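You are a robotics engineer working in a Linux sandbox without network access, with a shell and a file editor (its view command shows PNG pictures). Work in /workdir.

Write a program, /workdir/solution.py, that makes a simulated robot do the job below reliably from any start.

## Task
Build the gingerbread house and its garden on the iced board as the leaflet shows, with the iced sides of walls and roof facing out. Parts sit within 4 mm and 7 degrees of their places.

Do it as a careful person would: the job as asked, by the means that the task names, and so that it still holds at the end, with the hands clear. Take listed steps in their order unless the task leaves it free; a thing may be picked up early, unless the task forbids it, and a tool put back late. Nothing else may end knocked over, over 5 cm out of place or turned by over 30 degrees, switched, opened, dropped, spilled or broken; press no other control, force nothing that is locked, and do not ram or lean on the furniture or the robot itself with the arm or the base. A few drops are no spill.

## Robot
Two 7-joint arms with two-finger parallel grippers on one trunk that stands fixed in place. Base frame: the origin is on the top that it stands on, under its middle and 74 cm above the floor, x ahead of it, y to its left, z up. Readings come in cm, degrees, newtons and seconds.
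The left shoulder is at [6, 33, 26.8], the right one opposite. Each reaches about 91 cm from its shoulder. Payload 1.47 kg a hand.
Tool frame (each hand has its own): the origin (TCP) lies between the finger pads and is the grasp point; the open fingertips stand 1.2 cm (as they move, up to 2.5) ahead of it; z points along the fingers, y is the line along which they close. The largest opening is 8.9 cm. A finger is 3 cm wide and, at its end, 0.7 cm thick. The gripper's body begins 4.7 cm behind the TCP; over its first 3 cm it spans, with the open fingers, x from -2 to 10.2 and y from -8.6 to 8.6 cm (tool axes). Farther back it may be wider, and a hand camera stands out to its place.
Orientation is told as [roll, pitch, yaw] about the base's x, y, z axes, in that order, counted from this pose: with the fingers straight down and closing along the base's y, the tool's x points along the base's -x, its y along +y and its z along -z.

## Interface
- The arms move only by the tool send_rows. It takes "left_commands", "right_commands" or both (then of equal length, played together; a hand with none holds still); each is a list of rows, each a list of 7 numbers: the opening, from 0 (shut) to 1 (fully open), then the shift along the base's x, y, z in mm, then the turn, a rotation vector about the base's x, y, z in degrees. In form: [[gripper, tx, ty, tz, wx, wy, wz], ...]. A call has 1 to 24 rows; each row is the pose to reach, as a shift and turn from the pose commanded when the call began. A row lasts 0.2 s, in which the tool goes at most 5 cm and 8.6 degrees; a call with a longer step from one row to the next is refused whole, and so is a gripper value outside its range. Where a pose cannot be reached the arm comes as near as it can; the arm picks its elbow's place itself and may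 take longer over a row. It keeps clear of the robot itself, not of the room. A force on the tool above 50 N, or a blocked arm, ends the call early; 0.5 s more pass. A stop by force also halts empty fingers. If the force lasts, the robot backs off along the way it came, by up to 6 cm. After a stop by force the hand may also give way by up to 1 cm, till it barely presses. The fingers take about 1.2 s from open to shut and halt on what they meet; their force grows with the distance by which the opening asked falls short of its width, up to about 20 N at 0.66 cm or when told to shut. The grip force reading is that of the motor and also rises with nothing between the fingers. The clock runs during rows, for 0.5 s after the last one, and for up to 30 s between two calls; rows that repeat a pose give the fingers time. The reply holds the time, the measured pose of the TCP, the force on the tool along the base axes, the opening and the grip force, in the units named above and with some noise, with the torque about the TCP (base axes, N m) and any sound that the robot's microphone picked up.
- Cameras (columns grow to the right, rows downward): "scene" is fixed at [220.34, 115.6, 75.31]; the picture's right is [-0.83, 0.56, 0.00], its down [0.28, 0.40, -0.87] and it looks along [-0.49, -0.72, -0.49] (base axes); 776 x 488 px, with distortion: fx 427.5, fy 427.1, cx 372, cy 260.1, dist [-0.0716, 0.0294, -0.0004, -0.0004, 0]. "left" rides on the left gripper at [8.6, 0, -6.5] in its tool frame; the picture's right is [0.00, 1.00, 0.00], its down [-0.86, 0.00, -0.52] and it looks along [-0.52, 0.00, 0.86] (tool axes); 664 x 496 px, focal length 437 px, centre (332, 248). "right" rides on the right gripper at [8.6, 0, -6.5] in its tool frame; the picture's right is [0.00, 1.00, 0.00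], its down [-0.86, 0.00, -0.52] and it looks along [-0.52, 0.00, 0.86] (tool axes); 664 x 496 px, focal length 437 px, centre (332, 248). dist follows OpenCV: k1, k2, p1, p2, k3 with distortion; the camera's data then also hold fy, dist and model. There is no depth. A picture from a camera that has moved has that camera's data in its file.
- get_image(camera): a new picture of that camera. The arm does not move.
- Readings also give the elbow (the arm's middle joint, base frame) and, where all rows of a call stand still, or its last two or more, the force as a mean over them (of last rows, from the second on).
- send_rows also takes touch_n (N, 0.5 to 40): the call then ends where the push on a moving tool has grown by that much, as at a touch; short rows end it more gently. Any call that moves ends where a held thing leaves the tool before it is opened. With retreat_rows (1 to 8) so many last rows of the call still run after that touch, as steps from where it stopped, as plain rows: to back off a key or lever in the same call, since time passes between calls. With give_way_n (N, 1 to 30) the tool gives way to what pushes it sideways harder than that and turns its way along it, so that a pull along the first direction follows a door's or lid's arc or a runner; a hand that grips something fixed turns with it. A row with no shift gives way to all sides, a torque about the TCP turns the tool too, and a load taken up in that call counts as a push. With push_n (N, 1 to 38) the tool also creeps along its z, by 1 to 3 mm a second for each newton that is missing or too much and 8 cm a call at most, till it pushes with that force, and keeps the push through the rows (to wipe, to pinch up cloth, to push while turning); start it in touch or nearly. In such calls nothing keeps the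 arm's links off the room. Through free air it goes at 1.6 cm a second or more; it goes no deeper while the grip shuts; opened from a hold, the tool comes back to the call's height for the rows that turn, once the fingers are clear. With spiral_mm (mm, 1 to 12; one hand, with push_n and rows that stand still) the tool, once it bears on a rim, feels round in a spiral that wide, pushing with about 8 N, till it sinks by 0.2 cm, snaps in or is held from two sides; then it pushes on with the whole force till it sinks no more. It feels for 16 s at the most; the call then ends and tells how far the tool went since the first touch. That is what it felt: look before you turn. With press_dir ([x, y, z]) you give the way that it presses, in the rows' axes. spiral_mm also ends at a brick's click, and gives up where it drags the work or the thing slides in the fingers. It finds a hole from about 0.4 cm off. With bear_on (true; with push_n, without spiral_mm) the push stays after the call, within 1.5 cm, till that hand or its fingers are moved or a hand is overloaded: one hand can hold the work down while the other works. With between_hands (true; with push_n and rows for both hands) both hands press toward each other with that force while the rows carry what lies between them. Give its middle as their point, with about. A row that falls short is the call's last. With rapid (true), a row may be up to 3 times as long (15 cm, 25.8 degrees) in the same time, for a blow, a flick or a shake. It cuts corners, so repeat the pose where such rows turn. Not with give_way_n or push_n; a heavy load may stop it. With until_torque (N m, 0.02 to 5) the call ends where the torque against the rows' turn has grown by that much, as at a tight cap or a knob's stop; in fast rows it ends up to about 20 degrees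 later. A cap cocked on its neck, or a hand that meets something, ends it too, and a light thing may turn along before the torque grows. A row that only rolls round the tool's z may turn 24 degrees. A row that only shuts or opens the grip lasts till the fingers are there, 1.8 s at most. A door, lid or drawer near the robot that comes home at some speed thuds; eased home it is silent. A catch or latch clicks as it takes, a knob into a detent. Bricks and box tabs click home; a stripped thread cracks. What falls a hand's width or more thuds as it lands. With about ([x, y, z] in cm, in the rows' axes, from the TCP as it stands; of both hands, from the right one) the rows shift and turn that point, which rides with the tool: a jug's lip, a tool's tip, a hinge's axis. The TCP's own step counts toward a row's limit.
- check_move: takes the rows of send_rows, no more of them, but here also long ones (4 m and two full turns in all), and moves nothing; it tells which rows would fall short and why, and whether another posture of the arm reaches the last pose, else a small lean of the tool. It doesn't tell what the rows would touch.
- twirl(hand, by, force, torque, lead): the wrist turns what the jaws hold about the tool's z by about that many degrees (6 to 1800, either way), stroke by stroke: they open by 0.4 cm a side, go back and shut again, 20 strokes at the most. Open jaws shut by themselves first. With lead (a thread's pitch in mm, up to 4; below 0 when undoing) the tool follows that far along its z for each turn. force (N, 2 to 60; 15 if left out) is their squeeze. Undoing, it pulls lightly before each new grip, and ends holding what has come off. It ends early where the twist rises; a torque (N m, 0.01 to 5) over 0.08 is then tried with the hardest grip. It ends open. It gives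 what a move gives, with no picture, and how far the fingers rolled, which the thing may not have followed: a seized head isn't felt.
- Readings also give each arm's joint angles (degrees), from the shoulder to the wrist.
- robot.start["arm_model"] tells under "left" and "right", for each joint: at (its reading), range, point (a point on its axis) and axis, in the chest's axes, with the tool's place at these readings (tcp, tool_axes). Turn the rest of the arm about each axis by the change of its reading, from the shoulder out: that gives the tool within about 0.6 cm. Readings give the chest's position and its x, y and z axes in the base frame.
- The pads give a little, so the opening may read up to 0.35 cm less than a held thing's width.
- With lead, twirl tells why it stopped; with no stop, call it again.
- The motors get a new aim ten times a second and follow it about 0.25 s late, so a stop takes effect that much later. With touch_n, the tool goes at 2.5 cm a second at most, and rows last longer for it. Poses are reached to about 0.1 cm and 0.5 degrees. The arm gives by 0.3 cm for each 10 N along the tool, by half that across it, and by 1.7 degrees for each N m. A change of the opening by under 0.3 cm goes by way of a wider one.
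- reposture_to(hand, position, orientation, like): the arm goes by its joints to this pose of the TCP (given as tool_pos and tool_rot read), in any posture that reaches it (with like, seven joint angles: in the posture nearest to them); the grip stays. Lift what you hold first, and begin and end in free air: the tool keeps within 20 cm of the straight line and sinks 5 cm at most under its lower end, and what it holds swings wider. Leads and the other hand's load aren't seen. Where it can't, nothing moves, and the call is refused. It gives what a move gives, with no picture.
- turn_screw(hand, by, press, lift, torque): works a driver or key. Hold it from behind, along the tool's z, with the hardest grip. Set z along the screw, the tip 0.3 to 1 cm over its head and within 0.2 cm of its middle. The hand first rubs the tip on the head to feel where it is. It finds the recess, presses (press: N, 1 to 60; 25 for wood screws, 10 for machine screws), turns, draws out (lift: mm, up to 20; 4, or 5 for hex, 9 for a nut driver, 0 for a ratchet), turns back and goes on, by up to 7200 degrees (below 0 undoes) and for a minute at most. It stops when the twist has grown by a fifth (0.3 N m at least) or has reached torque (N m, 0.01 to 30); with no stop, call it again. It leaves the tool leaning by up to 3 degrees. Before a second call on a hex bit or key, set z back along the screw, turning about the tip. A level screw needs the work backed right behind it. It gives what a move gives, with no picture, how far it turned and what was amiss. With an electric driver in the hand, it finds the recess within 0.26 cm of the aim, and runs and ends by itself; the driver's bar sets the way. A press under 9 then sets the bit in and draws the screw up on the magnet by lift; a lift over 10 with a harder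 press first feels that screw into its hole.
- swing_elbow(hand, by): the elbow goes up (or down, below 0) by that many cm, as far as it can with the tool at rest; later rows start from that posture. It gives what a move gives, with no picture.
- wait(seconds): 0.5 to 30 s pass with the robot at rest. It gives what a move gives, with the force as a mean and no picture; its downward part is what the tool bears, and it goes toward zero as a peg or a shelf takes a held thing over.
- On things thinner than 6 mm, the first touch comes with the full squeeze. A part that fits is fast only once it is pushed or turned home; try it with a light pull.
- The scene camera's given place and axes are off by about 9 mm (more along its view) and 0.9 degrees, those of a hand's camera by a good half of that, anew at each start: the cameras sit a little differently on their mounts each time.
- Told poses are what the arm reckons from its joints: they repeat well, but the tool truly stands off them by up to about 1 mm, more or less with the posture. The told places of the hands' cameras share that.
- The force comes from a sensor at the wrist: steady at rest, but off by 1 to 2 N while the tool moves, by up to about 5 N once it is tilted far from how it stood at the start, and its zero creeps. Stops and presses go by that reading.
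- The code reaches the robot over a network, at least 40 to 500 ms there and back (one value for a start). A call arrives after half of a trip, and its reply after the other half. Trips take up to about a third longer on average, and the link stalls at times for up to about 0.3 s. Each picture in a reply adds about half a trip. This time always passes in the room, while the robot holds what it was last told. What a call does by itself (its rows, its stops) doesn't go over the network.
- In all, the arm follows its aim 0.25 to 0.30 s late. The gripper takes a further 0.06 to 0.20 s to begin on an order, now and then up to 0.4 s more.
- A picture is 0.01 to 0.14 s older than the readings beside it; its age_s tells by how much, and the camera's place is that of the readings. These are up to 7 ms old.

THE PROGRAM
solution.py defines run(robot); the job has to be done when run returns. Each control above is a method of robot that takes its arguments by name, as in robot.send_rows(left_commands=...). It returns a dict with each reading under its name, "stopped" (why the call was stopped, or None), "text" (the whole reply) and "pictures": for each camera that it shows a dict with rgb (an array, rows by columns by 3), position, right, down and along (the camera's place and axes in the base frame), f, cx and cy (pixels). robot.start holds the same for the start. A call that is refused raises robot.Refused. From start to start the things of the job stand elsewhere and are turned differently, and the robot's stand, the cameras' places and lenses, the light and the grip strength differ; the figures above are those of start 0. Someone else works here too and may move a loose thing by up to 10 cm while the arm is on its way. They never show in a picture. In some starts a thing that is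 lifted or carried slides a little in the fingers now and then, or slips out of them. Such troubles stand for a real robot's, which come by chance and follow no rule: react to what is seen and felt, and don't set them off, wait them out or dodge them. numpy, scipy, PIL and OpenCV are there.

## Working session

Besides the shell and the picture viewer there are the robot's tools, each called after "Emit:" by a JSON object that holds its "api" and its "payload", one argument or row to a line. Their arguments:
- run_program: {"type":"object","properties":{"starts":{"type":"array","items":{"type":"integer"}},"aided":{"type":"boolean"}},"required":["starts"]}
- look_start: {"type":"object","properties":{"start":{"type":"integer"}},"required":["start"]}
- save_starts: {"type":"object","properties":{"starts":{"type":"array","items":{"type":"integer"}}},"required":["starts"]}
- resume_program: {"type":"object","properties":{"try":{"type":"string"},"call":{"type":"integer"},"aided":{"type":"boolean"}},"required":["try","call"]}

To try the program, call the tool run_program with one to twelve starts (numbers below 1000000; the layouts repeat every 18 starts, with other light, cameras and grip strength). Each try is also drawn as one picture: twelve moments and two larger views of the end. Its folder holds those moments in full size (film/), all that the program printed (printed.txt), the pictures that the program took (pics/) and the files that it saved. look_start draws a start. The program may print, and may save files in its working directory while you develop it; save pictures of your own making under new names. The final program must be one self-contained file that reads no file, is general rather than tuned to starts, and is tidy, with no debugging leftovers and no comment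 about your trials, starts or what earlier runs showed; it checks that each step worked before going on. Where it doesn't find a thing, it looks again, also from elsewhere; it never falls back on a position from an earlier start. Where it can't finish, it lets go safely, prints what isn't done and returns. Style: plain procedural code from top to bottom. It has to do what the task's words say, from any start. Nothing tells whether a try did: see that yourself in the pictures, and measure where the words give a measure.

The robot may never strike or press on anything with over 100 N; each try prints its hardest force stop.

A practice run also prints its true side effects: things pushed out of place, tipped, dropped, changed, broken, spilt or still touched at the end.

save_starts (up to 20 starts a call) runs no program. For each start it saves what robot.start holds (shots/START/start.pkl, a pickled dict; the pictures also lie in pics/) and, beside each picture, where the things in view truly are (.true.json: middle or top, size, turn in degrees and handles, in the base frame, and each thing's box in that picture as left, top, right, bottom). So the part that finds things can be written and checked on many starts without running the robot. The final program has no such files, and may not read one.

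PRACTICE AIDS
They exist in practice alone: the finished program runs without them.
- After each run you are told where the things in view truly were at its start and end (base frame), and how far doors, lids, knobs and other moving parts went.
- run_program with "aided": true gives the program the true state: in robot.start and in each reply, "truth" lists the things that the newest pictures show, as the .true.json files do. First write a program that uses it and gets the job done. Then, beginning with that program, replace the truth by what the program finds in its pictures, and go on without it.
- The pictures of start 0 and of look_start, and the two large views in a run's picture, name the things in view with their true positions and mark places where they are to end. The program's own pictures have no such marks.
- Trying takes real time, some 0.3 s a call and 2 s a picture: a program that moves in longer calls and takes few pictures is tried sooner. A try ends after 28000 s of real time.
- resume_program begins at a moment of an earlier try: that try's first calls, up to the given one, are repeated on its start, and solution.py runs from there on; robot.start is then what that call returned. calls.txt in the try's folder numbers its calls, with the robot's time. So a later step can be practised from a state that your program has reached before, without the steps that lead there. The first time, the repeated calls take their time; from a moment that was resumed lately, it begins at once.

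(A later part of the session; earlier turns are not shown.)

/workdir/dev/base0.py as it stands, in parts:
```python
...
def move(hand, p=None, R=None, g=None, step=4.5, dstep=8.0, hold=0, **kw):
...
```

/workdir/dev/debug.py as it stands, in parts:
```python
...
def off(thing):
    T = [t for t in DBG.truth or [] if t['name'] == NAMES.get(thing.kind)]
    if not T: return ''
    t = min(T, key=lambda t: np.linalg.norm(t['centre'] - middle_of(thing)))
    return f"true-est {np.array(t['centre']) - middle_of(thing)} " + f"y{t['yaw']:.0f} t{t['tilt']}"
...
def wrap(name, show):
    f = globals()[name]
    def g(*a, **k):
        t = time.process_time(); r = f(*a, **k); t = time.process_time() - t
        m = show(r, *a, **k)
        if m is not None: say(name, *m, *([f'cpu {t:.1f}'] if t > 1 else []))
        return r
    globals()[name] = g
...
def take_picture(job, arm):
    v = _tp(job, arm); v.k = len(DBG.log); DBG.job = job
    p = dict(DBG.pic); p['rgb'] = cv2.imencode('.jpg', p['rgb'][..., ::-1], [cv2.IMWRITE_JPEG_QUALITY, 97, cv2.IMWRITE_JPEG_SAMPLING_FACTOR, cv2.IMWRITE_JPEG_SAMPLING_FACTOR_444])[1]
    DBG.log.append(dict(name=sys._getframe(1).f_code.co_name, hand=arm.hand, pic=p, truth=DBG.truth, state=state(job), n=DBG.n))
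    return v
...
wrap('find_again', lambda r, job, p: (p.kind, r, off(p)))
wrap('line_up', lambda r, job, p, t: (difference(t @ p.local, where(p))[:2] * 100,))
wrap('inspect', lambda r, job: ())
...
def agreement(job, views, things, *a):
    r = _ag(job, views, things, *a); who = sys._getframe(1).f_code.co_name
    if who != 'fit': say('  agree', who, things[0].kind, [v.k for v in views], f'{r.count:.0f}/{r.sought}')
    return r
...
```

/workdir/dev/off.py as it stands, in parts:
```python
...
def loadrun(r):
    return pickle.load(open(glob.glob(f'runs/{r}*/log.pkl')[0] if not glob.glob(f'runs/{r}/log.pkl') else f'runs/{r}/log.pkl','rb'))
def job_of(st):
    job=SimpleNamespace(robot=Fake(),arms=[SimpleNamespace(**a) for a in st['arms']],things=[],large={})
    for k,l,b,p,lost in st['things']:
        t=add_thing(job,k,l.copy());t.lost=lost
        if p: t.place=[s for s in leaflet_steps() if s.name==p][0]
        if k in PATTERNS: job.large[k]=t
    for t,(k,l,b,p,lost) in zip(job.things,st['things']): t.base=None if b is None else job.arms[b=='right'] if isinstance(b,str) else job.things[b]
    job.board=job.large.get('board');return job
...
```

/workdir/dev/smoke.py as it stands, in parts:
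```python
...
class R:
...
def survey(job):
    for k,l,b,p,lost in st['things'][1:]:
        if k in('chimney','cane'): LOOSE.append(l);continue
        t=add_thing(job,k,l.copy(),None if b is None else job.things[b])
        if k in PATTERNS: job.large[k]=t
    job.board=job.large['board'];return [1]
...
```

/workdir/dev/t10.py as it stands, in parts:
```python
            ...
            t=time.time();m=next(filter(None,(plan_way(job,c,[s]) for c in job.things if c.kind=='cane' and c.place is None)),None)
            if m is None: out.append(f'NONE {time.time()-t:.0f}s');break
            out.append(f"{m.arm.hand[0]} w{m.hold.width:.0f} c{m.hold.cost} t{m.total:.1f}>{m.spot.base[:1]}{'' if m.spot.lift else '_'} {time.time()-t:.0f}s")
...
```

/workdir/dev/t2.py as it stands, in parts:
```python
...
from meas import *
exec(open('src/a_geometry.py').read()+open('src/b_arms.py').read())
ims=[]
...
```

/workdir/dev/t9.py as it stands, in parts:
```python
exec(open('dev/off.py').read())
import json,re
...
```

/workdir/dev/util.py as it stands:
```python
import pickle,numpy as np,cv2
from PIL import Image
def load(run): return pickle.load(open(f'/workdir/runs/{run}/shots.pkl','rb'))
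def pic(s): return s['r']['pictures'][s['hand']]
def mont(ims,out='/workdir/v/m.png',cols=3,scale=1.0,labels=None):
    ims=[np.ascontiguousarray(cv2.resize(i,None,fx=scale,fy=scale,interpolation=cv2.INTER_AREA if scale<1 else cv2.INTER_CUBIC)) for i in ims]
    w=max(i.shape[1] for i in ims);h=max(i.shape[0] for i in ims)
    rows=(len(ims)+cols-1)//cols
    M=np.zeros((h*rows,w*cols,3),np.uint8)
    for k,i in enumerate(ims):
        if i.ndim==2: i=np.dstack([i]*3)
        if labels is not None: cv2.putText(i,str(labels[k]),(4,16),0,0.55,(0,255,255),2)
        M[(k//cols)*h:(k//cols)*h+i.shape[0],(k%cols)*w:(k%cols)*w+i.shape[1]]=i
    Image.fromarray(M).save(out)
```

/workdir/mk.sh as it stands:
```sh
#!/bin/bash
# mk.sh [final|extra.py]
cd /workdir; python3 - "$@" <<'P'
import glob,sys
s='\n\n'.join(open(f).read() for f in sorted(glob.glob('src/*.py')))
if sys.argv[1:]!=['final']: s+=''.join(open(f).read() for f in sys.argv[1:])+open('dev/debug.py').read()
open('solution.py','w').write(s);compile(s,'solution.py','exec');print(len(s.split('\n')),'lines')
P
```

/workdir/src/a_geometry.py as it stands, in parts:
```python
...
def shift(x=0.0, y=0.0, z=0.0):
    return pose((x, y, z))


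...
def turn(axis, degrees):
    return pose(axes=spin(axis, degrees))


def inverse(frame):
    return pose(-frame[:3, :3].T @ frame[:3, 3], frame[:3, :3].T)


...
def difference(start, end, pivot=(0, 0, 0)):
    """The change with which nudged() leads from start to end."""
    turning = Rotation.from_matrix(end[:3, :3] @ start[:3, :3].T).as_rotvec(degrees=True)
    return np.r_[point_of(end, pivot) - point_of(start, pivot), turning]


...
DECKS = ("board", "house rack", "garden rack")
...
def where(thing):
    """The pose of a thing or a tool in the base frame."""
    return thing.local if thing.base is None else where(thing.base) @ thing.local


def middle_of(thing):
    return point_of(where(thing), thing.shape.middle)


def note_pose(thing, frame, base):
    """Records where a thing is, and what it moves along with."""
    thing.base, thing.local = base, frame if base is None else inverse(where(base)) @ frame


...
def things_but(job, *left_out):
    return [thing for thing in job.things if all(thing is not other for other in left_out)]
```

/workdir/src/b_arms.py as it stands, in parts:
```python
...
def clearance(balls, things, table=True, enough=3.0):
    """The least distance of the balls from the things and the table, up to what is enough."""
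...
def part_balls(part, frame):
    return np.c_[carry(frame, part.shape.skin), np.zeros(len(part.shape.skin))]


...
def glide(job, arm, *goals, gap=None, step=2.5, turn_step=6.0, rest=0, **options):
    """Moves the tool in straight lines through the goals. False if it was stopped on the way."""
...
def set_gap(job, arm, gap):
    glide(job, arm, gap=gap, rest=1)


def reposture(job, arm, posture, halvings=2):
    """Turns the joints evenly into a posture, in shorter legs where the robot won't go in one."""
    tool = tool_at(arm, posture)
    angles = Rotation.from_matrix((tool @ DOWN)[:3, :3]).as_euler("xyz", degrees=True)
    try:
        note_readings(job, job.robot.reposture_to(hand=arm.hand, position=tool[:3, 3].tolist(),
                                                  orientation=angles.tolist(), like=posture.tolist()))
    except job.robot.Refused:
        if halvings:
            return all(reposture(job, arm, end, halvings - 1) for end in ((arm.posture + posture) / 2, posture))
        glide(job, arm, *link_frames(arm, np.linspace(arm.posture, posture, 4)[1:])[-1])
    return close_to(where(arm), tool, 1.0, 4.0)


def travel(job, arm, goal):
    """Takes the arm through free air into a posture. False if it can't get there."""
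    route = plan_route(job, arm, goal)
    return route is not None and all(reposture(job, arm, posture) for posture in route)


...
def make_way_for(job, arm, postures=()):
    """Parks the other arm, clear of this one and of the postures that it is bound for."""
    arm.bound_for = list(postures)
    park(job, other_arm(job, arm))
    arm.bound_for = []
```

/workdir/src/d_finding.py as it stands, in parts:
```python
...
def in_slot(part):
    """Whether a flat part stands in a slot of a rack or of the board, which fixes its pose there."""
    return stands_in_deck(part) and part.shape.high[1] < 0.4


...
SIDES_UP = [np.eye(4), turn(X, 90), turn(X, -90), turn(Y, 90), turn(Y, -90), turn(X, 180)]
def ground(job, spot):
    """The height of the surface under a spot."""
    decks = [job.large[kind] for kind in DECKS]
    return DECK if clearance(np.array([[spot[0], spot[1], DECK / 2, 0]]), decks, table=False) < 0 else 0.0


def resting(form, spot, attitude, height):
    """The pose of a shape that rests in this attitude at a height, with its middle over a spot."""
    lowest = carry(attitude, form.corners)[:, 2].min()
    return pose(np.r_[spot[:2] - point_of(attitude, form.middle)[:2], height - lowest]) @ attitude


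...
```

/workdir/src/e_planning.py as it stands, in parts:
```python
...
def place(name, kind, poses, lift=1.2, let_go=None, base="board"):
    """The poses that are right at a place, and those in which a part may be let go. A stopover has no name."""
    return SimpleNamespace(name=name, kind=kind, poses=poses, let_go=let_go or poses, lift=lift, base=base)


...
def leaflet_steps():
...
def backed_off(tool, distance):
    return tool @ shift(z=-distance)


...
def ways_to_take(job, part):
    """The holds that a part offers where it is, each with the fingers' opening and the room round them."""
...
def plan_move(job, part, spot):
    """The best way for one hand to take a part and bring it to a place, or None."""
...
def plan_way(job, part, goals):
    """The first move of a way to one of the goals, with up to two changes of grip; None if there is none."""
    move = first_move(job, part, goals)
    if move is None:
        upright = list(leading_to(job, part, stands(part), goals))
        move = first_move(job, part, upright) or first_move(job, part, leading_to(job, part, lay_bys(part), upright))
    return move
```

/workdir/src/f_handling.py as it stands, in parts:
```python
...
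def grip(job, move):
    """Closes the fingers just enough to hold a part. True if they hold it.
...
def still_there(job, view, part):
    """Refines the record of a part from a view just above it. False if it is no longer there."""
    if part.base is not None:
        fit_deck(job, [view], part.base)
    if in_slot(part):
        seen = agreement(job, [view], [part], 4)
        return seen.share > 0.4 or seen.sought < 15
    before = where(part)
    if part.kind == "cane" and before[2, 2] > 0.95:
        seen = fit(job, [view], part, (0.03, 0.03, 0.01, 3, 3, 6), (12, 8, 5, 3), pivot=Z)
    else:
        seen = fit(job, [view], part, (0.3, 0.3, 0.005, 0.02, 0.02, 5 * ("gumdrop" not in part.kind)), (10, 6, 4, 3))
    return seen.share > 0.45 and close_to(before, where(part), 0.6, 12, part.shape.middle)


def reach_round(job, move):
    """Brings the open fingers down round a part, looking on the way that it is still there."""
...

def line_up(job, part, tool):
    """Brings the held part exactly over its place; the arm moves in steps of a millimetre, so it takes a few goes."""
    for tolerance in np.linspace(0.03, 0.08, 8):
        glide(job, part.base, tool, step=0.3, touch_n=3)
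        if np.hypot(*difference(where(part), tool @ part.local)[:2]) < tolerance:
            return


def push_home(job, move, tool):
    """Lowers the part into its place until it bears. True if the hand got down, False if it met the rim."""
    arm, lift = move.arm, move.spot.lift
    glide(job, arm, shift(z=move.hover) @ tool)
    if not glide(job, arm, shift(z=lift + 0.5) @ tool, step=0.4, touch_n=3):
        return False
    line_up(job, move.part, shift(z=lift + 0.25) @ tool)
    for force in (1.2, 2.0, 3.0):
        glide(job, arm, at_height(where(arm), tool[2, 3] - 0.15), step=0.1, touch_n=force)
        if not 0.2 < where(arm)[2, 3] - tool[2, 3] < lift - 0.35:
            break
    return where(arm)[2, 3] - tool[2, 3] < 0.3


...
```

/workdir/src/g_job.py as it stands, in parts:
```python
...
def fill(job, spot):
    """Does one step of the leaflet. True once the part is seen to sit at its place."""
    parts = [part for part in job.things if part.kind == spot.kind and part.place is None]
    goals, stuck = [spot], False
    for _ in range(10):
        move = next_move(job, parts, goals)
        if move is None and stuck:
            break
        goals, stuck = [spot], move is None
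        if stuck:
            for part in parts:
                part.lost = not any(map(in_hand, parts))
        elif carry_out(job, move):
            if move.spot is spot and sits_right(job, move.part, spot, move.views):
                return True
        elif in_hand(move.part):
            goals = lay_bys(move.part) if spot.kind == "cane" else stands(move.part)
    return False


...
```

```bash
cd /workdir && cat dev/ed.py && python3 - <<'P'
exec(open('dev/ed.py').read())
s=open('src/f_handling.py').read()
a=s.index('def line_up'); b=s.index('def push_home')
s=s[:a]+s[b:]
s=s.replace('''    line_up(job, move.part, shift(z=lift + 0.25) @ tool)
''','''    line_up(job, arm, shift(z=lift + 0.25) @ tool, move.part.local[:3, 3])
''')
s=s.replace('''    if in_slot(part):
        return True
    seen = agreement(job, [take_picture(job, arm)], [part], 4)''','''    if in_slot(part):
        line_up(job, arm, tool, inverse(hold.tool)[:3, 3])
        return True
    seen = agreement(job, [take_picture(job, arm)], [part], 4)''')
open('src/f_handling.py','w').write(s)
s=open('src/b_arms.py').read()
s=s.replace('''def reposture(job''','''def line_up(job, arm, tool, point):
    """Brings a point of the tool frame exactly over its goal; the arm moves in steps, so it takes a few goes."""
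    for tolerance in np.linspace(0.03, 0.08, 8):
        glide(job, arm, tool, step=0.3, touch_n=3)
        if np.hypot(*difference(where(arm), tool, point)[:2]) < tolerance:
            return


def reposture(job''',1)
open('src/b_arms.py','w').write(s)
s=open('src/g_job.py').read()
s=s.replace("for _ in range(10):","for _ in range(16):")
open('src/g_job.py','w').write(s)
s=open('dev/debug.py').read()
s=s.replace("wrap('line_up', lambda r, job, p, t: (difference(t @ p.local, where(p))[:2] * 100,))","wrap('line_up', lambda r, job, a, t, p: (difference(t, where(a), p)[:2] * 100,))")
open('dev/debug.py','w').write(s)
P
python3 - <<'P'
import pickle
for n in (10,12,15,4):
    d=pickle.load(open(f'/workdir/shots/{n}/start.pkl','rb')); print(n,d['left_tool_pos'],d['right_tool_pos'])
P
cat dev/smoke.py | head -70
```

```text
import glob
def rep(a,b,n=1):
    hits=[f for f in sorted(glob.glob('/workdir/src/*.py')) if a in open(f).read()]
    c=sum(open(f).read().count(a) for f in hits)
    assert c==n or (n==0 and c),(c,a)
    for f in hits: s=open(f).read();open(f,'w').write(s.replace(a,b))
def func(name,new):
    import re
    for f in sorted(glob.glob('/workdir/src/*.py')):
        s=open(f).read();m=re.search(r'^def '+name+r'\(.*?(?=\n\n\n|\n?\Z)',s,re.S|re.M)
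        if m:
            new=new.strip('\n');open(f,'w').write(s[:m.start()]+new+s[m.end()+(0 if new else 3):]);return
    raise KeyError(name)
10 [21.16, 70.08, 30.89] [46.2, 2.12, 27.81]
12 [42.61, 47.9, 25.65] [46.24, -0.68, 34.06]
15 [43.21, 49.84, 24.95] [46.26, 1.97, 33.71]
4 [38.6, 25.53, 30.29] [55.01, -33.0, 21.62]
# runs solution.py against a kinematic stand-in with the vision results stubbed
import sys,pickle,os,glob
src=open('/workdir/solution.py').read();parts=src.split('# ======== debug add-on')
exec(parts[0])
D=pickle.load(open(f'/workdir/runs/{sys.argv[1]}/log.pkl','rb'));st=D['log'][-1 if len(sys.argv)<3 else int(sys.argv[2])]['state']
os.chdir('/tmp');rnd=np.random.default_rng(1)
class R:
    class Refused(Exception): pass
    def __init__(s):
        s.A={a['hand']:SimpleNamespace(**a) for a in st['arms']};s.start=s.rep()
    def rep(s,**k):
        r=dict(stopped=None,text='',time_s=0,**k)
        for h,a in s.A.items():
            r.update({h+'_tool_pos':a.local[:3,3],h+'_tool_rot':Rotation.from_matrix((a.local@DOWN)[:3,:3]).as_euler('xyz',degrees=True),h+'_joint angles':a.posture,h+'_finger_gap':a.gap+.2,h+'_grasp_force':3.5})
        return r
    def wait(s,**k): return s.rep()
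    def reposture_to(s,hand,like,**k):
        a=s.A[hand];a.posture=np.array(like);a.local=tool_at(a,a.posture);return s.rep()
    def send_rows(s,**k):
        for h,a in s.A.items():
            rows=k.get(h+'_commands')
            if rows:
                r=np.array(rows[2 if k.get('touch_n')==1.2 and rnd.random()<.3 else -1]);a.gap=r[0]*8.88;a.local=nudged(a.local,r[1:]/(10,10,10,1,1,1));P=postures_for(a,a.local)
                if len(P): a.posture=P[np.argmin(np.abs(P-a.posture).sum(1))]
        return s.rep()
    def get_image(s,camera):
        p=dict(D['log'][5]['pic']);p['rgb']=cv2.imdecode(p['rgb'],1)[...,::-1].copy();E=s.A[camera].local@s.A[camera].mount
        p.update(position=E[:3,3],right=E[:3,0],down=E[:3,1],along=E[:3,2]);return s.rep(pictures={camera:p})
def load_arm(start,hand): return SimpleNamespace(**st['arms'][hand=='right'])
def survey(job):
    for k,l,b,p,lost in st['things'][1:]:
        if k in('chimney','cane'): LOOSE.append(l);continue
        t=add_thing(job,k,l.copy(),None if b is None else job.things[b])
        if k in PATTERNS: job.large[k]=t
    job.board=job.large['board'];return [1]
LOOSE=[]
def find(job,part,views): part.local=LOOSE.pop(0);return True
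def agreement(*a): return SimpleNamespace(count=50,sought=60,share=.8)
def fit(*a,**k): return SimpleNamespace(count=50,sought=60,share=.8)
def search(maps,form,g,*a,**k): return [(1,g[0])]
def evidence(*a): return []
if len(parts)>1: exec(parts[1])
run(R())
```

```bash
cd /workdir && cat > dev/e25.py <<'P'

_build = build
def build(job, steps):
    if not any(abs(job.robot.start.get('left_tool_pos')[0] - x) < 0.03 for x in (21.16, 42.61, 43.21)): return _build(job, steps)
    survey(job); robot = job.robot; out = open('grip.txt', 'w')
    sr = robot.send_rows; R = {}
    def s2(**k):
        r = sr(**k); R['r'] = r; R['crash'] = R.get('crash') or 'crash' in r['text']; return r
    robot.send_rows = s2
    for kind, i in (('tree foot', 0), ('tree foot', 1), ('tree tip', 0), ('tree tip', 1), ('door', 0), ('wall', 0)):
        part = [p for p in job.things if p.kind == kind][i]; R['crash'] = False
        move = plan_move(job, part, [s for s in steps if s.kind == kind][0]); arm = move.arm
        make_way_for(job, arm, move.first); travel(job, arm, move.first[0])
        if not reach_round(job, move): glide(job, arm, backed_off(where(arm), 8)); continue
        T = where(part) @ move.hold.tool; P = inverse(move.hold.tool)[:3, 3]; out.write(f'{kind} {arm.hand}\n')
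        a0 = 0.59 if 'tree' in kind else 0.635
        plan = [(0, a0, 12)] + [(d, a0, 7) for d in (0.12, -0.12, 0.24, -0.24)] + ([(0, 0.57, 12), (0, 0.55, 12), (0, 0.52, 12)] if 'tree' in kind else []) + [(d, a0, 5) for d in (0.36, -0.36)]
        for d, asked, n in plan:
            line_up(job, arm, T @ shift(y=d), P); o = []; y = where(arm)[:3, 1]
            e = difference(T, where(arm), P)
            for k in range(n):
                set_gap(job, arm, asked); F = np.array(R['r'][arm.hand + '_wrist_force']); g, s = arm.gap, arm.squeeze
                set_gap(job, arm, 2 - 0.07 * (k % 5)); F = F - R['r'][arm.hand + '_wrist_force']
                o.append(f'{g*100:.0f}/{s:.1f}' + (f'({F @ y:+.1f})' if abs(F @ y) > 0.25 else ''))
                if R['crash']: break
            out.write(f'  {e[:3] @ y:+.2f} {asked} ' + ' '.join(o).replace('/0.', '/.') + (' CRASH' if R['crash'] else '') + '\n')
            if R['crash']: break
        glide(job, arm, backed_off(where(arm), 8))
    out.close()
P
./mk.sh && python3 dev/lint.py && python3 dev/smoke.py 023_start7 | tail -3; grep -c . /tmp/log.txt; grep -E "FILL|Trace" /tmp/log.txt | tail -20 | cut -c1-80; ./mk.sh dev/e25.py
```

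```text
1975 lines
unused []
long []
The house and its garden are built.
[640 0s/105 p170] END
454
[58 0s/7 p14] FILL gable with the window True
[93 0s/9 p23] FILL left wall True
[120 0s/12 p30] FILL right wall True
[147 0s/17 p37] FILL gable with the doorway True
[175 0s/19 p44] FILL door True
[204 0s/29 p51] FILL left roof True
[234 0s/31 p58] FILL right roof True
[269 0s/35 p68] FILL chimney True
[297 0s/41 p75] FILL left tree foot True
[325 0s/47 p82] FILL right tree foot True
[356 0s/49 p89] FILL left tree tip True
[386 0s/51 p96] FILL right tree tip True
[457 0s/69 p116] FILL left candy cane True
[512 0s/87 p132] FILL right candy cane True
[539 0s/91 p140] FILL gumdrop 1 True
[566 0s/95 p148] FILL gumdrop 2 True
[607 0s/100 p160] FILL gumdrop 3 True
[634 0s/103 p168] FILL gumdrop 4 True
2004 lines
```

```bash
cd /workdir && cat > dev/t19.py <<'P'
# plans for fallen parts, from the end state of a complete run
exec(open('dev/off.py').read())
D=loadrun(sys.argv[1]); kind=sys.argv[2]; rnd=np.random.default_rng(0)
sides=[int(x) for x in sys.argv[3].split(',')]
for trial in range(int(sys.argv[4]) if len(sys.argv)>4 else 6):
    job=job_of(D['end']); steps=leaflet_steps()
    part=[t for t in job.things if t.kind==kind][-1]; spot=part.place; k=[s.name for s in steps].index(spot.name)
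    for t in list(job.things):
        if t.place and [s.name for s in steps].index(t.place.name)>k: job.things.remove(t)
    part.place=None
    while True:
        xy=middle_of(job.large[rnd.choice(DECKS)])[:2]+rnd.uniform(-20,20,2)
        att=turn(Z,rnd.uniform(0,360))@SIDES_UP[rnd.choice(sides)]
        note_pose(part,resting(part.shape,xy,att,ground(job,xy)),None)
        if clearance(part_balls(part,shift(z=.1)@where(part)),things_but(job,part))>0.05: break
    print('at',middle_of(part),where(part)[2,:3],end=' ')
    for n in range(4):
        t=time.time(); m=plan_way(job,part,[spot])
        if m is None: print('NONE',round(time.time()-t),len(ways_to_take(job,part)),end='');break
        print('|',m.arm.hand,m.spot.name or m.spot.base,'w',m.hold.width,'cost',round(m.cost,1),'tz',(where(part)@m.hold.tool)[2,2].round(2),(m.target@m.hold.tool)[2,2].round(2),f'{time.time()-t:.0f}s',end=' ')
        part.base,part.local=job.large[m.spot.base],m.target
        if m.spot is spot:break
    print()
P
timeout 550 python3 dev/t19.py 024_start7 "orange gumdrop" 1,2 6; timeout 200 python3 dev/t19.py 024_start7 "chimney" 1,3,5 6
```

```text
at [35.95  9.75  2.7 ] [ 0. -1.  0.] | left garden rack w 1.8 cost 3.2 tz -0.87 -0.5 33s | left gumdrop 4 w 1.8 cost 1.2 tz -1.0 -1.0 2s 
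at [59.54  1.28  0.9 ] [ 0. -1.  0.] NONE 61 4
at [ 66.06 -20.86   0.9 ] [ 0. -1.  0.] | right garden rack w 1.8 cost 3.2 tz -0.87 -0.5 24s | left gumdrop 4 w 1.8 cost 1.2 tz -1.0 -1.0 1s 
at [ 44.69 -10.99   2.7 ] [ 0. -1.  0.] NONE 50 0
at [ 33.63 -26.67   0.9 ] [0. 1. 0.] NONE 50 0
at [38.38 16.91  2.7 ] [ 0. -1.  0.] | left garden rack w 1.8 cost 3.8 tz -0.5 -0.87 24s | left gumdrop 4 w 1.8 cost 1.2 tz -1.0 -1.0 1s 
at [35.95  9.75  3.7 ] [-1.  0.  0.] | right chimney w 2.56 cost 2.0 tz -0.87 -0.5 0s 
at [59.54  1.28  2.05] [ 0.  0. -1.] NONE 19 0
at [ 66.06 -20.86   1.9 ] [-1.  0.  0.] | right chimney w 2.56 cost 2.0 tz -0.98 -0.17 0s 
at [ 33.63 -26.67   1.3 ] [0. 1. 0.] | left garden rack w 3.76 cost 2.9 tz -0.98 -0.98 11s | left chimney w 3.76 cost 3.7 tz -0.87 -0.5 0s 
at [38.38 16.91  3.7 ] [-1.  0.  0.] | left chimney w 2.56 cost 2.0 tz -0.64 -0.77 0s 
at [ 54.68 -25.96   3.85] [ 0.  0. -1.] NONE 19 0
```

Emit:
{"api": "run_program", "payload": {
  "starts": [0,3,6,17,8,10,12,15],
  "aided": true
}}

```text
start 0: the program ran to its end; ended at 1481 s after 942 calls; force stops 0; side effects: none; picture: runs/028_start0/film.png
truly, at the start (base frame, cm): iced board middle [44.2, 5.7, 0.9], turned 102.0 degrees; gable with doorway middle [42.6, -33.4, 6.2], turned 86.0 degrees; gable with window middle [35.2, -32.8, 6.2], turned 86.0 degrees; red door cookie middle [44.2, 40.6, 3.2], turned 91.0 degrees; chimney cookie middle [47.5, 21.4, 2.7], turned 116.0 degrees; side wall cookie middle [50.6, -34.0, 3.8], turned 86.0 degrees; roof cookie middle [43.7, -19.4, 4.4], turned 86.0 degrees; tree cookie with a foot middle [43.9, 27.5, 3.6], turned 91.0 degrees; tree cookie with a tip middle [37.9, 27.4, 3.8], turned 91.0 degrees; candy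 cane middle [40.3, 55.3, 0.5], turned -71.0 degrees; side wall cookie middle [51.7, -20.0, 3.8], turned 86.0 degrees; roof cookie middle [36.2, -18.8, 4.4], turned 86.0 degrees; tree cookie with a foot middle [43.8, 34.0, 3.6], turned 91.0 degrees; tree cookie with a tip middle [37.8, 33.9, 3.8], turned 91.0 degrees; candy cane middle [61.3, 58.3, 0.5], turned -13.0 degrees; gumdrop middle [52.8, 34.2, 3.3], turned 91.0 degrees
truly, at the end (base frame, cm): iced board middle [44.2, 5.7, 0.9], turned 102.0 degrees; gable with doorway middle [44.6, 5.7, 6.2], turned 102.0 degrees; gable with window middle [36.8, 4.0, 6.2], turned -78.0 degrees; red door cookie middle [46.6, 8.0, 3.2], turned 12.0 degrees; chimney cookie middle [40.9, 4.9, 13.6], turned -78.0 degrees; roof cookie middle [41.9, 1.7, 9.5], turned 12.0 degrees; tree cookie with a foot middle [50.6, -2.7, 3.6], turned 102.0 degrees; tree cookie with a tip middle [50.6, -2.8, 5.0], turned 12.0 degrees; candy cane middle [41.2, -6.6, 4.6], turned -78.0 degrees; side wall cookie middle [39.8, 9.5, 3.8], turned -168.0 degrees; roof cookie middle [40.1, 8.2, 9.5], turned -168.0 degrees; tree cookie with a foot middle [46.6, 15.9, 3.6], turned -78.0 degrees; tree cookie with a tip middle [46.6, 15.9, 5.0], turned 12.0 degrees; candy cane middle [36.4, 15.7, 4.6], turned 102.0 degrees; gumdrop middle [53.0, 2.0, 2.1], turned 102.0 degrees; gumdrop middle [52.3, 5.5, 2.1], turned 106.0 degrees
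The house and its garden are built.
[942 1481s/2094 p191] END

start 3: the program ran to its end; ended at 1546 s after 1038 calls; force stops 0; side effects: none; picture: runs/028_start3/film.png
truly, at the start (base frame, cm): iced board middle [46.0, -2.8, 0.9], turned 91.0 degrees; gable with doorway middle [47.6, -40.3, 6.2], turned 99.0 degrees; gable with window middle [40.1, -41.5, 6.2], turned 99.0 degrees; red door cookie middle [45.6, 30.9, 3.2], turned 90.0 degrees; chimney cookie middle [44.0, 45.7, 1.3], turned -177.0 degrees; side wall cookie middle [55.4, -39.0, 3.8], turned 99.0 degrees; roof cookie middle [45.3, -26.5, 4.4], turned 99.0 degrees; tree cookie with a foot middle [45.1, 17.9, 3.6], turned 90.0 degrees; tree cookie with a tip middle [39.1, 17.8, 3.8], turned 90.0 degrees; candy cane middle [40.6, 50.7, 0.5], turned 56.0 degrees; side wall cookie middle [53.2, -25.2, 3.8], turned 99.0 degrees; roof cookie middle [37.9, -27.7, 4.4], turned 99.0 degrees; tree cookie with a foot middle [45.1, 24.4, 3.6], turned 90.0 degrees; tree cookie with a tip middle [39.1, 24.3, 3.8], turned 90.0 degrees; candy cane middle [26.9, 30.2, 0.5], turned 26.0 degrees; gumdrop middle [54.1, 24.4, 3.3], turned 90.0 degrees
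truly, at the end (base frame, cm): iced board middle [46.0, -2.8, 0.9], turned 91.0 degrees; gable with doorway middle [46.7, -2.8, 6.2], turned 91.0 degrees; gable with window middle [38.4, -2.9, 6.2], turned -89.0 degrees; red door cookie middle [48.8, -0.9, 3.2], turned 1.0 degrees; chimney cookie middle [44.0, 45.7, 1.3], turned -177.0 degrees; side wall cookie middle [42.7, -7.5, 3.8], turned 1.0 degrees; roof cookie middle [42.7, -6.2, 9.5], turned 1.0 degrees; tree cookie with a foot middle [50.8, -12.2, 3.6], turned 91.0 degrees; tree cookie with a tip middle [50.8, -12.2, 5.0], turned 1.0 degrees; side wall cookie middle [42.4, 1.8, 3.8], turned -179.0 degrees; roof cookie middle [42.4, 0.5, 9.5], turned -179.0 degrees; tree cookie with a foot middle [50.3, 6.8, 3.6], turned 91.0 degrees; tree cookie with a tip middle [50.4, 6.7, 5.0], turned 1.0 degrees; candy cane middle [40.3, 8.4, 4.7], turned 91.0 degrees; gumdrop middle [53.9, -8.0, 2.1], turned 91.0 degrees; gumdrop middle [53.9, -4.4, 2.1], turned -87.0 degrees
FAILED chimney
Not done: chimney
[1038 1546s/2448 p237] END

start 6: the program ran to its end; ended at 1738 s after 945 calls; force stops 0; side effects: none; picture: runs/028_start6/film.png
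truly, at the start (base frame, cm): iced board middle [54.2, 20.1, 0.9], turned 80.0 degrees; gable with doorway middle [48.2, -17.6, 6.2], turned 93.0 degrees; gable with window middle [40.7, -18.0, 6.2], turned 93.0 degrees; red door cookie middle [50.0, 54.5, 3.2], turned 90.0 degrees; chimney cookie middle [55.0, 27.2, 3.9], turned -122.0 degrees; side wall cookie middle [56.2, -17.1, 3.8], turned 93.0 degrees; roof cookie middle [47.4, -3.6, 4.4], turned 93.0 degrees; tree cookie with a foot middle [49.5, 41.5, 3.6], turned 90.0 degrees; tree cookie with a tip middle [43.5, 41.5, 3.8], turned 90.0 degrees; candy cane middle [31.4, 62.6, 0.5], turned 143.0 degrees; side wall cookie middle [55.4, -3.1, 3.8], turned 93.0 degrees; roof cookie middle [39.9, -4.0, 4.4], turned 93.0 degrees; tree cookie with a foot middle [49.5, 48.0, 3.6], turned 90.0 degrees; tree cookie with a tip middle [43.5, 48.0, 3.8], turned 90.0 degrees; candy cane middle [33.5, 56.7, 0.5], turned -144.0 degrees; gumdrop middle [58.5, 48.0, 3.3], turned 90.0 degrees
truly, at the end (base frame, cm): iced board middle [54.2, 20.1, 0.9], turned 80.0 degrees; gable with doorway middle [54.8, 20.0, 6.2], turned 80.0 degrees; gable with window middle [46.6, 21.5, 6.2], turned -100.0 degrees; red door cookie middle [57.2, 21.4, 3.2], turned -10.0 degrees; chimney cookie middle [55.1, 27.8, 3.9], turned -129.0 degrees; side wall cookie middle [50.0, 16.2, 3.8], turned -10.0 degrees; roof cookie middle [50.1, 17.5, 9.5], turned -10.0 degrees; tree cookie with a foot middle [57.0, 10.0, 3.6], turned 80.0 degrees; tree cookie with a tip middle [57.0, 10.0, 5.0], turned -10.0 degrees; candy cane middle [50.7, 32.3, 4.6], turned 80.0 degrees; side wall cookie middle [51.5, 25.3, 3.8], turned 171.0 degrees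; roof cookie middle [51.3, 24.0, 9.5], turned 170.0 degrees; tree cookie with a foot middle [60.3, 28.7, 3.6], turned 80.0 degrees; tree cookie with a tip middle [60.3, 28.7, 5.0], turned 170.0 degrees; candy cane middle [46.8, 9.9, 4.6], turned -100.0 degrees; gumdrop middle [61.0, 13.6, 2.1], turned -160.0 degrees
FAILED chimney
Not done: chimney
[945 1738s/2501 p239] END

start 17: the program ran to its end; ended at 1635 s after 1050 calls; force stops 0; side effects: none; picture: runs/028_start17/film.png
truly, at the start (base frame, cm): iced board middle [48.0, -6.7, 0.9], turned -6.0 degrees; gable with doorway middle [41.4, -41.1, 6.2], turned 90.0 degrees; gable with window middle [33.9, -41.1, 6.2], turned 90.0 degrees; red door cookie middle [45.0, 29.5, 3.2], turned 90.0 degrees; chimney cookie middle [61.8, 22.4, 1.9], turned -11.0 degrees; side wall cookie middle [49.4, -41.1, 3.8], turned 90.0 degrees; roof cookie middle [41.4, -27.1, 4.4], turned 90.0 degrees; tree cookie with a foot middle [44.5, 16.5, 3.6], turned 90.0 degrees; tree cookie with a tip middle [38.5, 16.5, 3.8], turned 90.0 degrees; candy cane middle [27.2, 32.4, 0.5], turned -169.0 degrees; side wall cookie middle [49.4, -27.1, 3.8], turned 90.0 degrees; roof cookie middle [33.9, -27.1, 4.4], turned 90.0 degrees; tree cookie with a foot middle [44.5, 23.0, 3.6], turned 90.0 degrees; tree cookie with a tip middle [38.5, 23.0, 3.8], turned 90.0 degrees; candy cane middle [62.3, 12.6, 0.5], turned -22.0 degrees; gumdrop middle [53.5, 23.0, 3.3], turned 90.0 degrees
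truly, at the end (base frame, cm): iced board middle [48.0, -6.7, 0.9], turned -6.0 degrees; gable with doorway middle [47.9, -7.4, 6.2], turned -5.0 degrees; gable with window middle [48.8, 0.9, 6.2], turned 174.0 degrees; red door cookie middle [49.5, -9.7, 3.2], turned -95.0 degrees; chimney cookie middle [48.4, -3.2, 13.6], turned -6.0 degrees; roof cookie middle [45.0, -2.9, 9.5], turned -96.0 degrees; tree cookie with a foot middle [38.1, -10.2, 3.6], turned -5.0 degrees; tree cookie with a tip middle [38.1, -10.3, 5.0], turned -95.0 degrees; candy cane middle [37.2, -0.1, 4.6], turned 175.0 degrees; side wall cookie middle [53.0, -3.7, 3.8], turned 84.0 degrees; roof cookie middle [51.7, -3.5, 9.5], turned 84.0 degrees; tree cookie with a foot middle [57.1, -12.1, 3.6], turned 174.0 degrees; tree cookie with a tip middle [57.1, -12.0, 5.0], turned -96.0 degrees; candy cane middle [59.9, -2.3, 4.6], turned -5.0 degrees; gumdrop middle [45.5, -14.3, 2.1], turned 178.0 degrees; gumdrop middle [49.1, -14.6, 2.1], turned -65.0 degrees
The house and its garden are built.
[1050 1635s/2366 p250] END

start 8: the program ran to its end; ended at 1791 s after 1131 calls; force stops 0; side effects: pressed on window sash2 with the arm or base; picture: runs/028_start8/film.png
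truly, at the start (base frame, cm): iced board middle [40.3, -5.8, 0.9], turned 135.0 degrees; gable with doorway middle [65.6, -34.5, 6.2], turned 124.0 degrees; gable with window middle [59.4, -38.7, 6.2], turned 124.0 degrees; red door cookie middle [18.0, 17.3, 3.2], turned 135.0 degrees; chimney cookie middle [4.6, 10.1, 2.1], turned -136.0 degrees; side wall cookie middle [72.2, -30.0, 3.8], turned 124.0 degrees; roof cookie middle [57.7, -22.9, 4.4], turned 124.0 degrees; tree cookie with a foot middle [26.9, 7.8, 3.6], turned 135.0 degrees; tree cookie with a tip middle [22.6, 3.5, 3.8], turned 135.0 degrees; candy cane middle [36.3, 19.6, 0.5], turned -147.0 degrees; side wall cookie middle [64.3, -18.4, 3.8], turned 124.0 degrees; roof cookie middle [51.5, -27.2, 4.4], turned 124.0 degrees; tree cookie with a foot middle [22.3, 12.4, 3.6], turned 135.0 degrees; tree cookie with a tip middle [18.0, 8.1, 3.8], turned 135.0 degrees; candy cane middle [26.7, 31.2, 0.5], turned -126.0 degrees; gumdrop middle [28.6, 18.7, 3.3], turned 135.0 degrees
truly, at the end (base frame, cm): iced board middle [40.3, -5.8, 0.9], turned 135.0 degrees; gable with doorway middle [40.7, -5.4, 6.2], turned 135.0 degrees; gable with window middle [34.9, -11.3, 6.2], turned -45.0 degrees; red door cookie middle [41.0, -2.5, 3.2], turned -135.0 degrees; chimney cookie middle [37.8, -8.3, 13.6], turned 135.0 degrees; roof cookie middle [40.1, -10.7, 9.5], turned 45.0 degrees; tree cookie with a foot middle [50.1, -9.3, 3.6], turned 135.0 degrees; tree cookie with a tip middle [50.1, -9.3, 5.0], turned 45.0 degrees; candy cane middle [36.3, 19.6, 0.5], turned -147.0 degrees; side wall cookie middle [34.4, -5.0, 3.8], turned -135.0 degrees; roof cookie middle [35.5, -5.9, 9.5], turned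 -135.0 degrees; tree cookie with a foot middle [36.7, 4.1, 3.6], turned 135.0 degrees; tree cookie with a tip middle [36.7, 4.1, 5.0], turned 45.0 degrees; candy cane middle [9.5, 15.7, 4.6], turned -75.0 degrees; gumdrop middle [49.6, -4.0, 2.1], turned 135.0 degrees; gumdrop middle [47.0, -1.6, 2.1], turned 137.0 degrees
FAILED left candy cane
FAILED right candy cane
Not done: left candy cane, right candy cane
[1131 1790s/2891 p287] END

start 10: the program ran to its end; ended at 1188 s after 859 calls; force stops 0; side effects: gh side0 broken; gh tree a1 broken; gh tree b1 broken; picture: runs/028_start10/film.png
truly, at the start (base frame, cm): iced board middle [41.7, -3.0, 0.9], turned 92.0 degrees; gable with doorway middle [41.3, -41.5, 6.2], turned 88.0 degrees; gable with window middle [33.8, -41.2, 6.2], turned 88.0 degrees; red door cookie middle [44.2, 37.0, 3.2], turned 76.0 degrees; chimney cookie middle [31.7, 42.3, 1.9], turned -54.0 degrees; side wall cookie middle [49.3, -41.9, 3.8], turned 88.0 degrees; roof cookie middle [41.9, -27.5, 4.4], turned 88.0 degrees; tree cookie with a foot middle [40.6, 24.5, 3.6], turned 76.0 degrees; tree cookie with a tip middle [34.7, 25.9, 3.8], turned 76.0 degrees; candy cane middle [59.9, 8.2, 0.5], turned -73.0 degrees; side wall cookie middle [49.9, -27.9, 3.8], turned 88.0 degrees; roof cookie middle [34.4, -27.2, 4.4], turned 88.0 degrees; tree cookie with a foot middle [42.1, 30.8, 3.6], turned 76.0 degrees; tree cookie with a tip middle [36.3, 32.2, 3.8], turned 76.0 degrees; candy cane middle [30.5, 34.4, 0.5], turned -41.0 degrees; gumdrop middle [50.9, 28.6, 3.3], turned 76.0 degrees
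truly, at the end (base frame, cm): iced board middle [41.7, -3.0, 0.9], turned 92.0 degrees; gable with doorway middle [41.3, -41.5, 6.2], turned 88.0 degrees; gable with window middle [33.8, -41.2, 6.2], turned 88.0 degrees; red door cookie middle [44.2, 36.8, 3.2], turned 76.0 degrees; chimney cookie middle [31.7, 42.3, 1.9], turned -54.0 degrees; side wall cookie middle [955.1, -415.0, -6070.8], turned 88.0 degrees; roof cookie middle [41.9, -27.6, 4.4], turned 88.0 degrees; tree cookie with a foot middle [40.4, 24.5, 3.6], turned 76.0 degrees; tree cookie with a tip middle [34.6, 25.9, 3.8], turned 76.0 degrees; candy cane middle [59.9, 8.2, 0.5], turned -73.0 degrees; side wall cookie middle [49.9, -27.9, 3.8], turned 88.0 degrees; roof cookie middle [34.4, -27.2, 4.4], turned 88.0 degrees; tree cookie with a foot middle [955.0, -1215.0, -6071.0], turned 76.0 degrees; tree cookie with a tip middle [955.0, -1315.0, -6070.8], turned 76.0 degrees; candy cane middle [30.5, 34.4, 0.5], turned -41.0 degrees; gumdrop middle [50.8, 28.6, 3.3], turned 76.0 degrees
Not done: gable with the window, left wall, right wall, gable with the doorway, door, left roof, right roof, chimney, left tree foot, right tree foot, left tree tip, right tree tip, left candy cane, right candy cane, gumdrop 1, gumdrop 2, gumdrop 3, gumdrop 4
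[859 1188s/1521 p22] END

start 12: the program ran to its end; ended at 738 s after 592 calls; force stops 0; side effects: gh side0 broken; gh door broken; gh tree a0 broken; gh tree b0 broken; gh tree a1 broken; gh tree b1 broken; picture: runs/028_start12/film.png
truly, at the start (base frame, cm): iced board middle [42.1, -6.2, 0.9], turned 97.0 degrees; gable with doorway middle [41.3, -44.1, 6.2], turned 81.0 degrees; gable with window middle [33.9, -42.9, 6.2], turned 81.0 degrees; red door cookie middle [45.0, 29.5, 3.2], turned 90.0 degrees; chimney cookie middle [17.2, 42.2, 2.1], turned 23.0 degrees; side wall cookie middle [49.2, -45.3, 3.8], turned 81.0 degrees; roof cookie middle [43.4, -30.2, 4.4], turned 81.0 degrees; tree cookie with a foot middle [44.5, 16.5, 3.6], turned 90.0 degrees; tree cookie with a tip middle [38.5, 16.5, 3.8], turned 90.0 degrees; candy cane middle [29.8, 38.5, 0.5], turned 78.0 degrees; side wall cookie middle [51.3, -31.5, 3.8], turned 81.0 degrees; roof cookie middle [36.0, -29.1, 4.4], turned 81.0 degrees; tree cookie with a foot middle [44.5, 23.0, 3.6], turned 90.0 degrees; tree cookie with a tip middle [38.5, 23.0, 3.8], turned 90.0 degrees; candy cane middle [25.2, 43.9, 0.5], turned 48.0 degrees; gumdrop middle [53.5, 23.0, 3.3], turned 90.0 degrees
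truly, at the end (base frame, cm): iced board middle [42.1, -6.2, 0.9], turned 97.0 degrees; gable with doorway middle [41.3, -44.1, 6.2], turned 81.0 degrees; gable with window middle [33.8, -42.9, 6.2], turned 81.0 degrees; red door cookie middle [45.0, 29.5, 3.2], turned 90.0 degrees; chimney cookie middle [17.2, 42.2, 2.1], turned 23.0 degrees; side wall cookie middle [49.1, -45.3, 3.8], turned 81.0 degrees; roof cookie middle [43.4, -30.2, 4.4], turned 81.0 degrees; tree cookie with a foot middle [954.8, -1015.2, -6071.0], turned 90.0 degrees; tree cookie with a tip middle [954.7, -1115.2, -6070.8], turned 90.0 degrees; candy cane middle [29.8, 38.5, 0.5], turned 78.0 degrees; side wall cookie middle [51.3, -31.5, 3.8], turned 81.0 degrees; roof cookie middle [36.0, -29.1, 4.4], turned 81.0 degrees; tree cookie with a foot middle [954.7, -1215.2, -6071.0], turned 90.0 degrees; tree cookie with a tip middle [38.3, 23.0, 3.8], turned 90.0 degrees; candy cane middle [25.2, 43.9, 0.5], turned 48.0 degrees; gumdrop middle [53.4, 23.0, 3.3], turned 90.0 degrees
Not done: gable with the window, left wall, right wall, gable with the doorway, door, left roof, right roof, chimney, left tree foot, right tree foot, left tree tip, right tree tip, left candy cane, right candy cane, gumdrop 1, gumdrop 2, gumdrop 3, gumdrop 4
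[592 738s/1046 p22] END

start 15: the program ran to its end; ended at 922 s after 702 calls; force stops 0; side effects: gh side0 broken; gh door broken; gh tree a0 broken; gh tree b0 broken; gh tree a1 broken; picture: runs/028_start15/film.png
truly, at the start (base frame, cm): iced board middle [48.3, 6.4, 0.9], turned 83.0 degrees; gable with doorway middle [45.0, -32.3, 6.2], turned 98.0 degrees; gable with window middle [37.6, -33.4, 6.2], turned 98.0 degrees; red door cookie middle [45.0, 39.5, 3.2], turned 90.0 degrees; chimney cookie middle [55.1, 52.1, 2.1], turned 79.0 degrees; side wall cookie middle [52.9, -31.1, 3.8], turned 98.0 degrees; roof cookie middle [42.9, -18.4, 4.4], turned 98.0 degrees; tree cookie with a foot middle [44.5, 26.5, 3.6], turned 90.0 degrees; tree cookie with a tip middle [38.5, 26.5, 3.8], turned 90.0 degrees; candy cane middle [62.6, 35.3, 0.5], turned 11.0 degrees; side wall cookie middle [50.9, -17.2, 3.8], turned 98.0 degrees; roof cookie middle [35.5, -19.5, 4.4], turned 98.0 degrees; tree cookie with a foot middle [44.5, 33.0, 3.6], turned 90.0 degrees; tree cookie with a tip middle [38.5, 33.0, 3.8], turned 90.0 degrees; candy cane middle [21.5, 36.9, 0.5], turned -79.0 degrees; gumdrop middle [53.5, 33.0, 3.3], turned 90.0 degrees
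truly, at the end (base frame, cm): iced board middle [48.3, 6.4, 0.9], turned 83.0 degrees; gable with doorway middle [45.0, -32.2, 6.2], turned 98.0 degrees; gable with window middle [37.6, -33.4, 6.2], turned 99.0 degrees; red door cookie middle [44.9, 39.5, 3.2], turned 90.0 degrees; chimney cookie middle [55.1, 52.1, 2.1], turned 79.0 degrees; side wall cookie middle [53.1, -31.0, 3.8], turned 98.0 degrees; roof cookie middle [43.0, -18.5, 4.4], turned 98.0 degrees; tree cookie with a foot middle [954.8, -1005.2, -6071.0], turned 90.0 degrees; tree cookie with a tip middle [954.7, -1105.2, -6070.8], turned 90.0 degrees; candy cane middle [62.6, 35.3, 0.5], turned 11.0 degrees; side wall cookie middle [50.9, -17.3, 3.8], turned 98.0 degrees; roof cookie middle [35.5, -19.5, 4.4], turned 98.0 degrees; tree cookie with a foot middle [954.7, -1205.2, -6071.0], turned 90.0 degrees; tree cookie with a tip middle [38.4, 33.0, 3.8], turned 90.0 degrees; candy cane middle [21.5, 36.9, 0.5], turned -79.0 degrees; gumdrop middle [53.4, 33.0, 3.3], turned 90.0 degrees
Not done: gable with the window, left wall, right wall, gable with the doorway, door, left roof, right roof, chimney, left tree foot, right tree foot, left tree tip, right tree tip, left candy cane, right candy cane, gumdrop 1, gumdrop 2, gumdrop 3, gumdrop 4
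[702 922s/1214 p22] END
```

```bash
cd /workdir; python3 - <<'P'
import re
for n in (10,12,15):
    print('== start',n)
    for l in open(f'runs/028_start{n}/grip.txt'):
        if not l.startswith(' '): print(); print(l.strip(),end=': '); continue
        w=l.split(); d,a=w[0],w[1]
        v=[(int(m[0]),float(m[1]),float(m[2] or 0)) for m in re.findall(r'(\d+)/([\d.]+)(?:\(([-+\d.]+)\))?',l)]
        c=[x for x in v if x[1]>1.2]
        print(f"[{d} {a[1:]} n{len(v)} c{len(c)} g{max(x[0] for x in c) if c else 0} s{max(x[1] for x in v):.0f} L{sum(x[1]>9 for x in v)} F{(sum(x[2] for x in v)/len(v)):+.1f}{' CRASH' if 'CRASH' in l else ''}]",end=' ')
    print()
P
```

```text
== start 10

tree foot left: [+0.01 .59 n12 c1 g61 s1 L0 F+0.0] [+0.13 .59 n7 c4 g61 s18 L1 F-1.3] [-0.13 .59 n7 c1 g61 s2 L0 F+0.8] [+0.23 .59 n7 c4 g72 s16 L1 F-1.5] [-0.23 .59 n7 c6 g68 s17 L2 F+2.2] [-0.00 .57 n12 c4 g65 s2 L0 F-0.5] [+0.02 .55 n12 c3 g61 s3 L0 F-0.2] [-0.02 .52 n12 c4 g61 s3 L0 F-0.0] [+0.37 .59 n5 c5 g68 s15 L1 F-2.5] [-0.38 .59 n5 c5 g76 s4 L0 F+3.3] 
tree foot left: [+0.02 .59 n12 c2 g61 s1 L0 F+0.0] [+0.13 .59 n7 c1 g61 s2 L0 F+0.0] [-0.10 .59 n3 c2 g94 s7 L0 F+1.4 CRASH] 
tree tip left: [-0.02 .59 n12 c2 g61 s2 L0 F-0.1] [+0.15 .59 n7 c4 g61 s16 L1 F-1.9] [-0.16 .59 n7 c2 g61 s2 L0 F+1.3] [+0.25 .59 n7 c6 g68 s18 L3 F-2.2] [-0.23 .59 n7 c7 g68 s16 L3 F+2.9] [-0.03 .57 n12 c1 g61 s2 L0 F+0.0] [-0.01 .55 n12 c3 g61 s3 L0 F+0.0] [+0.03 .52 n12 c4 g61 s3 L0 F-0.0] [+0.40 .59 n5 c4 g76 s16 L1 F-2.9] [-0.38 .59 n5 c1 g61 s11 L1 F+0.9] 
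tree tip left: [+0.01 .59 n12 c1 g61 s1 L0 F+0.0] [+0.11 .59 n7 c1 g61 s2 L0 F-0.2] [-0.07 .59 n3 c3 g61 s19 L2 F+1.4 CRASH] 
door left: [+0.02 .635 n12 c12 g72 s2 L0 F-0.3] [+0.15 .635 n7 c7 g76 s15 L6 F-2.6] [-0.12 .635 n7 c6 g72 s3 L0 F-0.2] [+0.21 .635 n7 c7 g79 s14 L4 F-2.7] [-0.26 .635 n7 c7 g72 s16 L7 F+2.7] [+0.32 .635 n5 c5 g79 s13 L3 F-2.9] [-0.37 .635 n5 c5 g86 s4 L0 F+2.3] 
wall right: [-0.04 .635 n12 c10 g72 s3 L0 F+0.0] [+0.10 .635 n7 c7 g72 s3 L0 F-0.2] [-0.09 .635 n7 c7 g72 s2 L0 F+0.0] [+0.24 .635 n7 c7 g79 s14 L2 F-2.2] [-0.24 .635 n7 c7 g79 s16 L4 F+2.6] [+0.34 .635 n3 c3 g83 s4 L0 F-2.9 CRASH] 
== start 12

tree foot right: [+0.00 .59 n12 c3 g60 s3 L0 F+0.0] [+0.10 .59 n7 c1 g60 s2 L0 F+0.0] [-0.08 .59 n7 c4 g65 s3 L0 F+0.9] [+0.26 .59 n3 c3 g75 s23 L1 F-1.6 CRASH] 
tree foot left: [+0.02 .59 n12 c2 g60 s3 L0 F+0.0] [+0.10 .59 n7 c1 g60 s3 L0 F-0.2] [-0.10 .59 n7 c2 g60 s2 L0 F+0.5] [+0.26 .59 n4 c4 g72 s24 L1 F-1.3 CRASH] 
tree tip right: [-0.00 .59 n12 c2 g60 s4 L0 F+0.0] [+0.16 .59 n7 c1 g60 s2 L0 F-0.2] [-0.10 .59 n6 c4 g65 s20 L1 F+1.8 CRASH] 
tree tip left: [-0.01 .59 n12 c3 g60 s3 L0 F+0.0] [+0.13 .59 n7 c0 g0 s1 L0 F-1.2] [-0.13 .59 n7 c2 g60 s3 L0 F+0.1] [+0.25 .59 n1 c1 g60 s23 L1 F-3.3 CRASH] 
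door left: [-0.02 .635 n12 c12 g72 s4 L0 F+0.0] [+0.10 .635 n7 c7 g75 s4 L0 F-2.0] [-0.12 .635 n7 c7 g72 s4 L0 F+0.0] [+0.20 .635 n7 c7 g75 s20 L1 F-2.3] [-0.23 .635 n7 c7 g72 s21 L1 F+2.0] [+0.35 .635 n5 c5 g80 s14 L1 F-2.8] [-0.37 .635 n3 c2 g85 s4 L0 F+1.7 CRASH] 
wall right: [-0.05 .635 n12 c12 g72 s4 L0 F+0.0] [+0.12 .635 n7 c7 g72 s4 L0 F-0.1] [-0.12 .635 n7 c7 g72 s4 L0 F+0.2] [+0.25 .635 n7 c6 g75 s4 L0 F-2.2] [-0.25 .635 n3 c3 g75 s18 L1 F+2.8 CRASH] 
== start 15

tree foot left: [-0.02 .59 n12 c2 g59 s2 L0 F+0.0] [+0.13 .59 n7 c1 g59 s3 L0 F-0.3] [-0.13 .59 n3 c2 g129 s17 L1 F+0.3 CRASH] 
tree foot left: [+0.00 .59 n12 c3 g59 s2 L0 F-0.0] [+0.12 .59 n7 c0 g0 s1 L0 F-0.2] [-0.11 .59 n7 c1 g59 s2 L0 F+0.1] [+0.28 .59 n7 c7 g70 s23 L1 F-2.3 CRASH] 
tree tip left: [-0.03 .59 n12 c2 g59 s3 L0 F+0.0] [+0.03 .59 n7 c1 g59 s3 L0 F+0.0] [-0.12 .59 n7 c3 g59 s3 L0 F+1.3] [+0.23 .59 n1 c1 g105 s10 L1 F+0.4 CRASH] 
tree tip left: [+0.01 .59 n12 c2 g59 s3 L0 F-0.0] [+0.13 .59 n7 c6 g62 s3 L0 F-2.3] [-0.06 .59 n7 c2 g59 s3 L0 F+0.1] [+0.14 .59 n7 c5 g66 s3 L0 F-2.2] [-0.24 .59 n7 c6 g62 s3 L0 F+2.9] [+0.03 .57 n12 c3 g59 s2 L0 F-0.1] [-0.02 .55 n12 c2 g59 s3 L0 F+0.0] [-0.04 .52 n12 c3 g59 s4 L0 F+0.0] [+0.41 .59 n5 c2 g59 s17 L1 F-1.0] [-0.33 .59 n5 c3 g66 s2 L0 F+1.6] 
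door left: [-0.00 .635 n12 c12 g70 s4 L0 F+0.0] [+0.17 .635 n7 c7 g70 s4 L0 F-1.6] [-0.17 .635 n5 c5 g74 s22 L1 F+1.8 CRASH] 
wall right: [+0.01 .635 n12 c11 g70 s3 L0 F-0.0] [+0.13 .635 n7 c7 g70 s4 L0 F+0.0] [-0.17 .635 n7 c7 g70 s3 L0 F+1.1] [+0.26 .635 n7 c7 g70 s3 L0 F-2.0] [-0.20 .635 n7 c7 g70 s3 L0 F+2.5] [+0.39 .635 n4 c4 g82 s15 L2 F-3.5 CRASH] 
```

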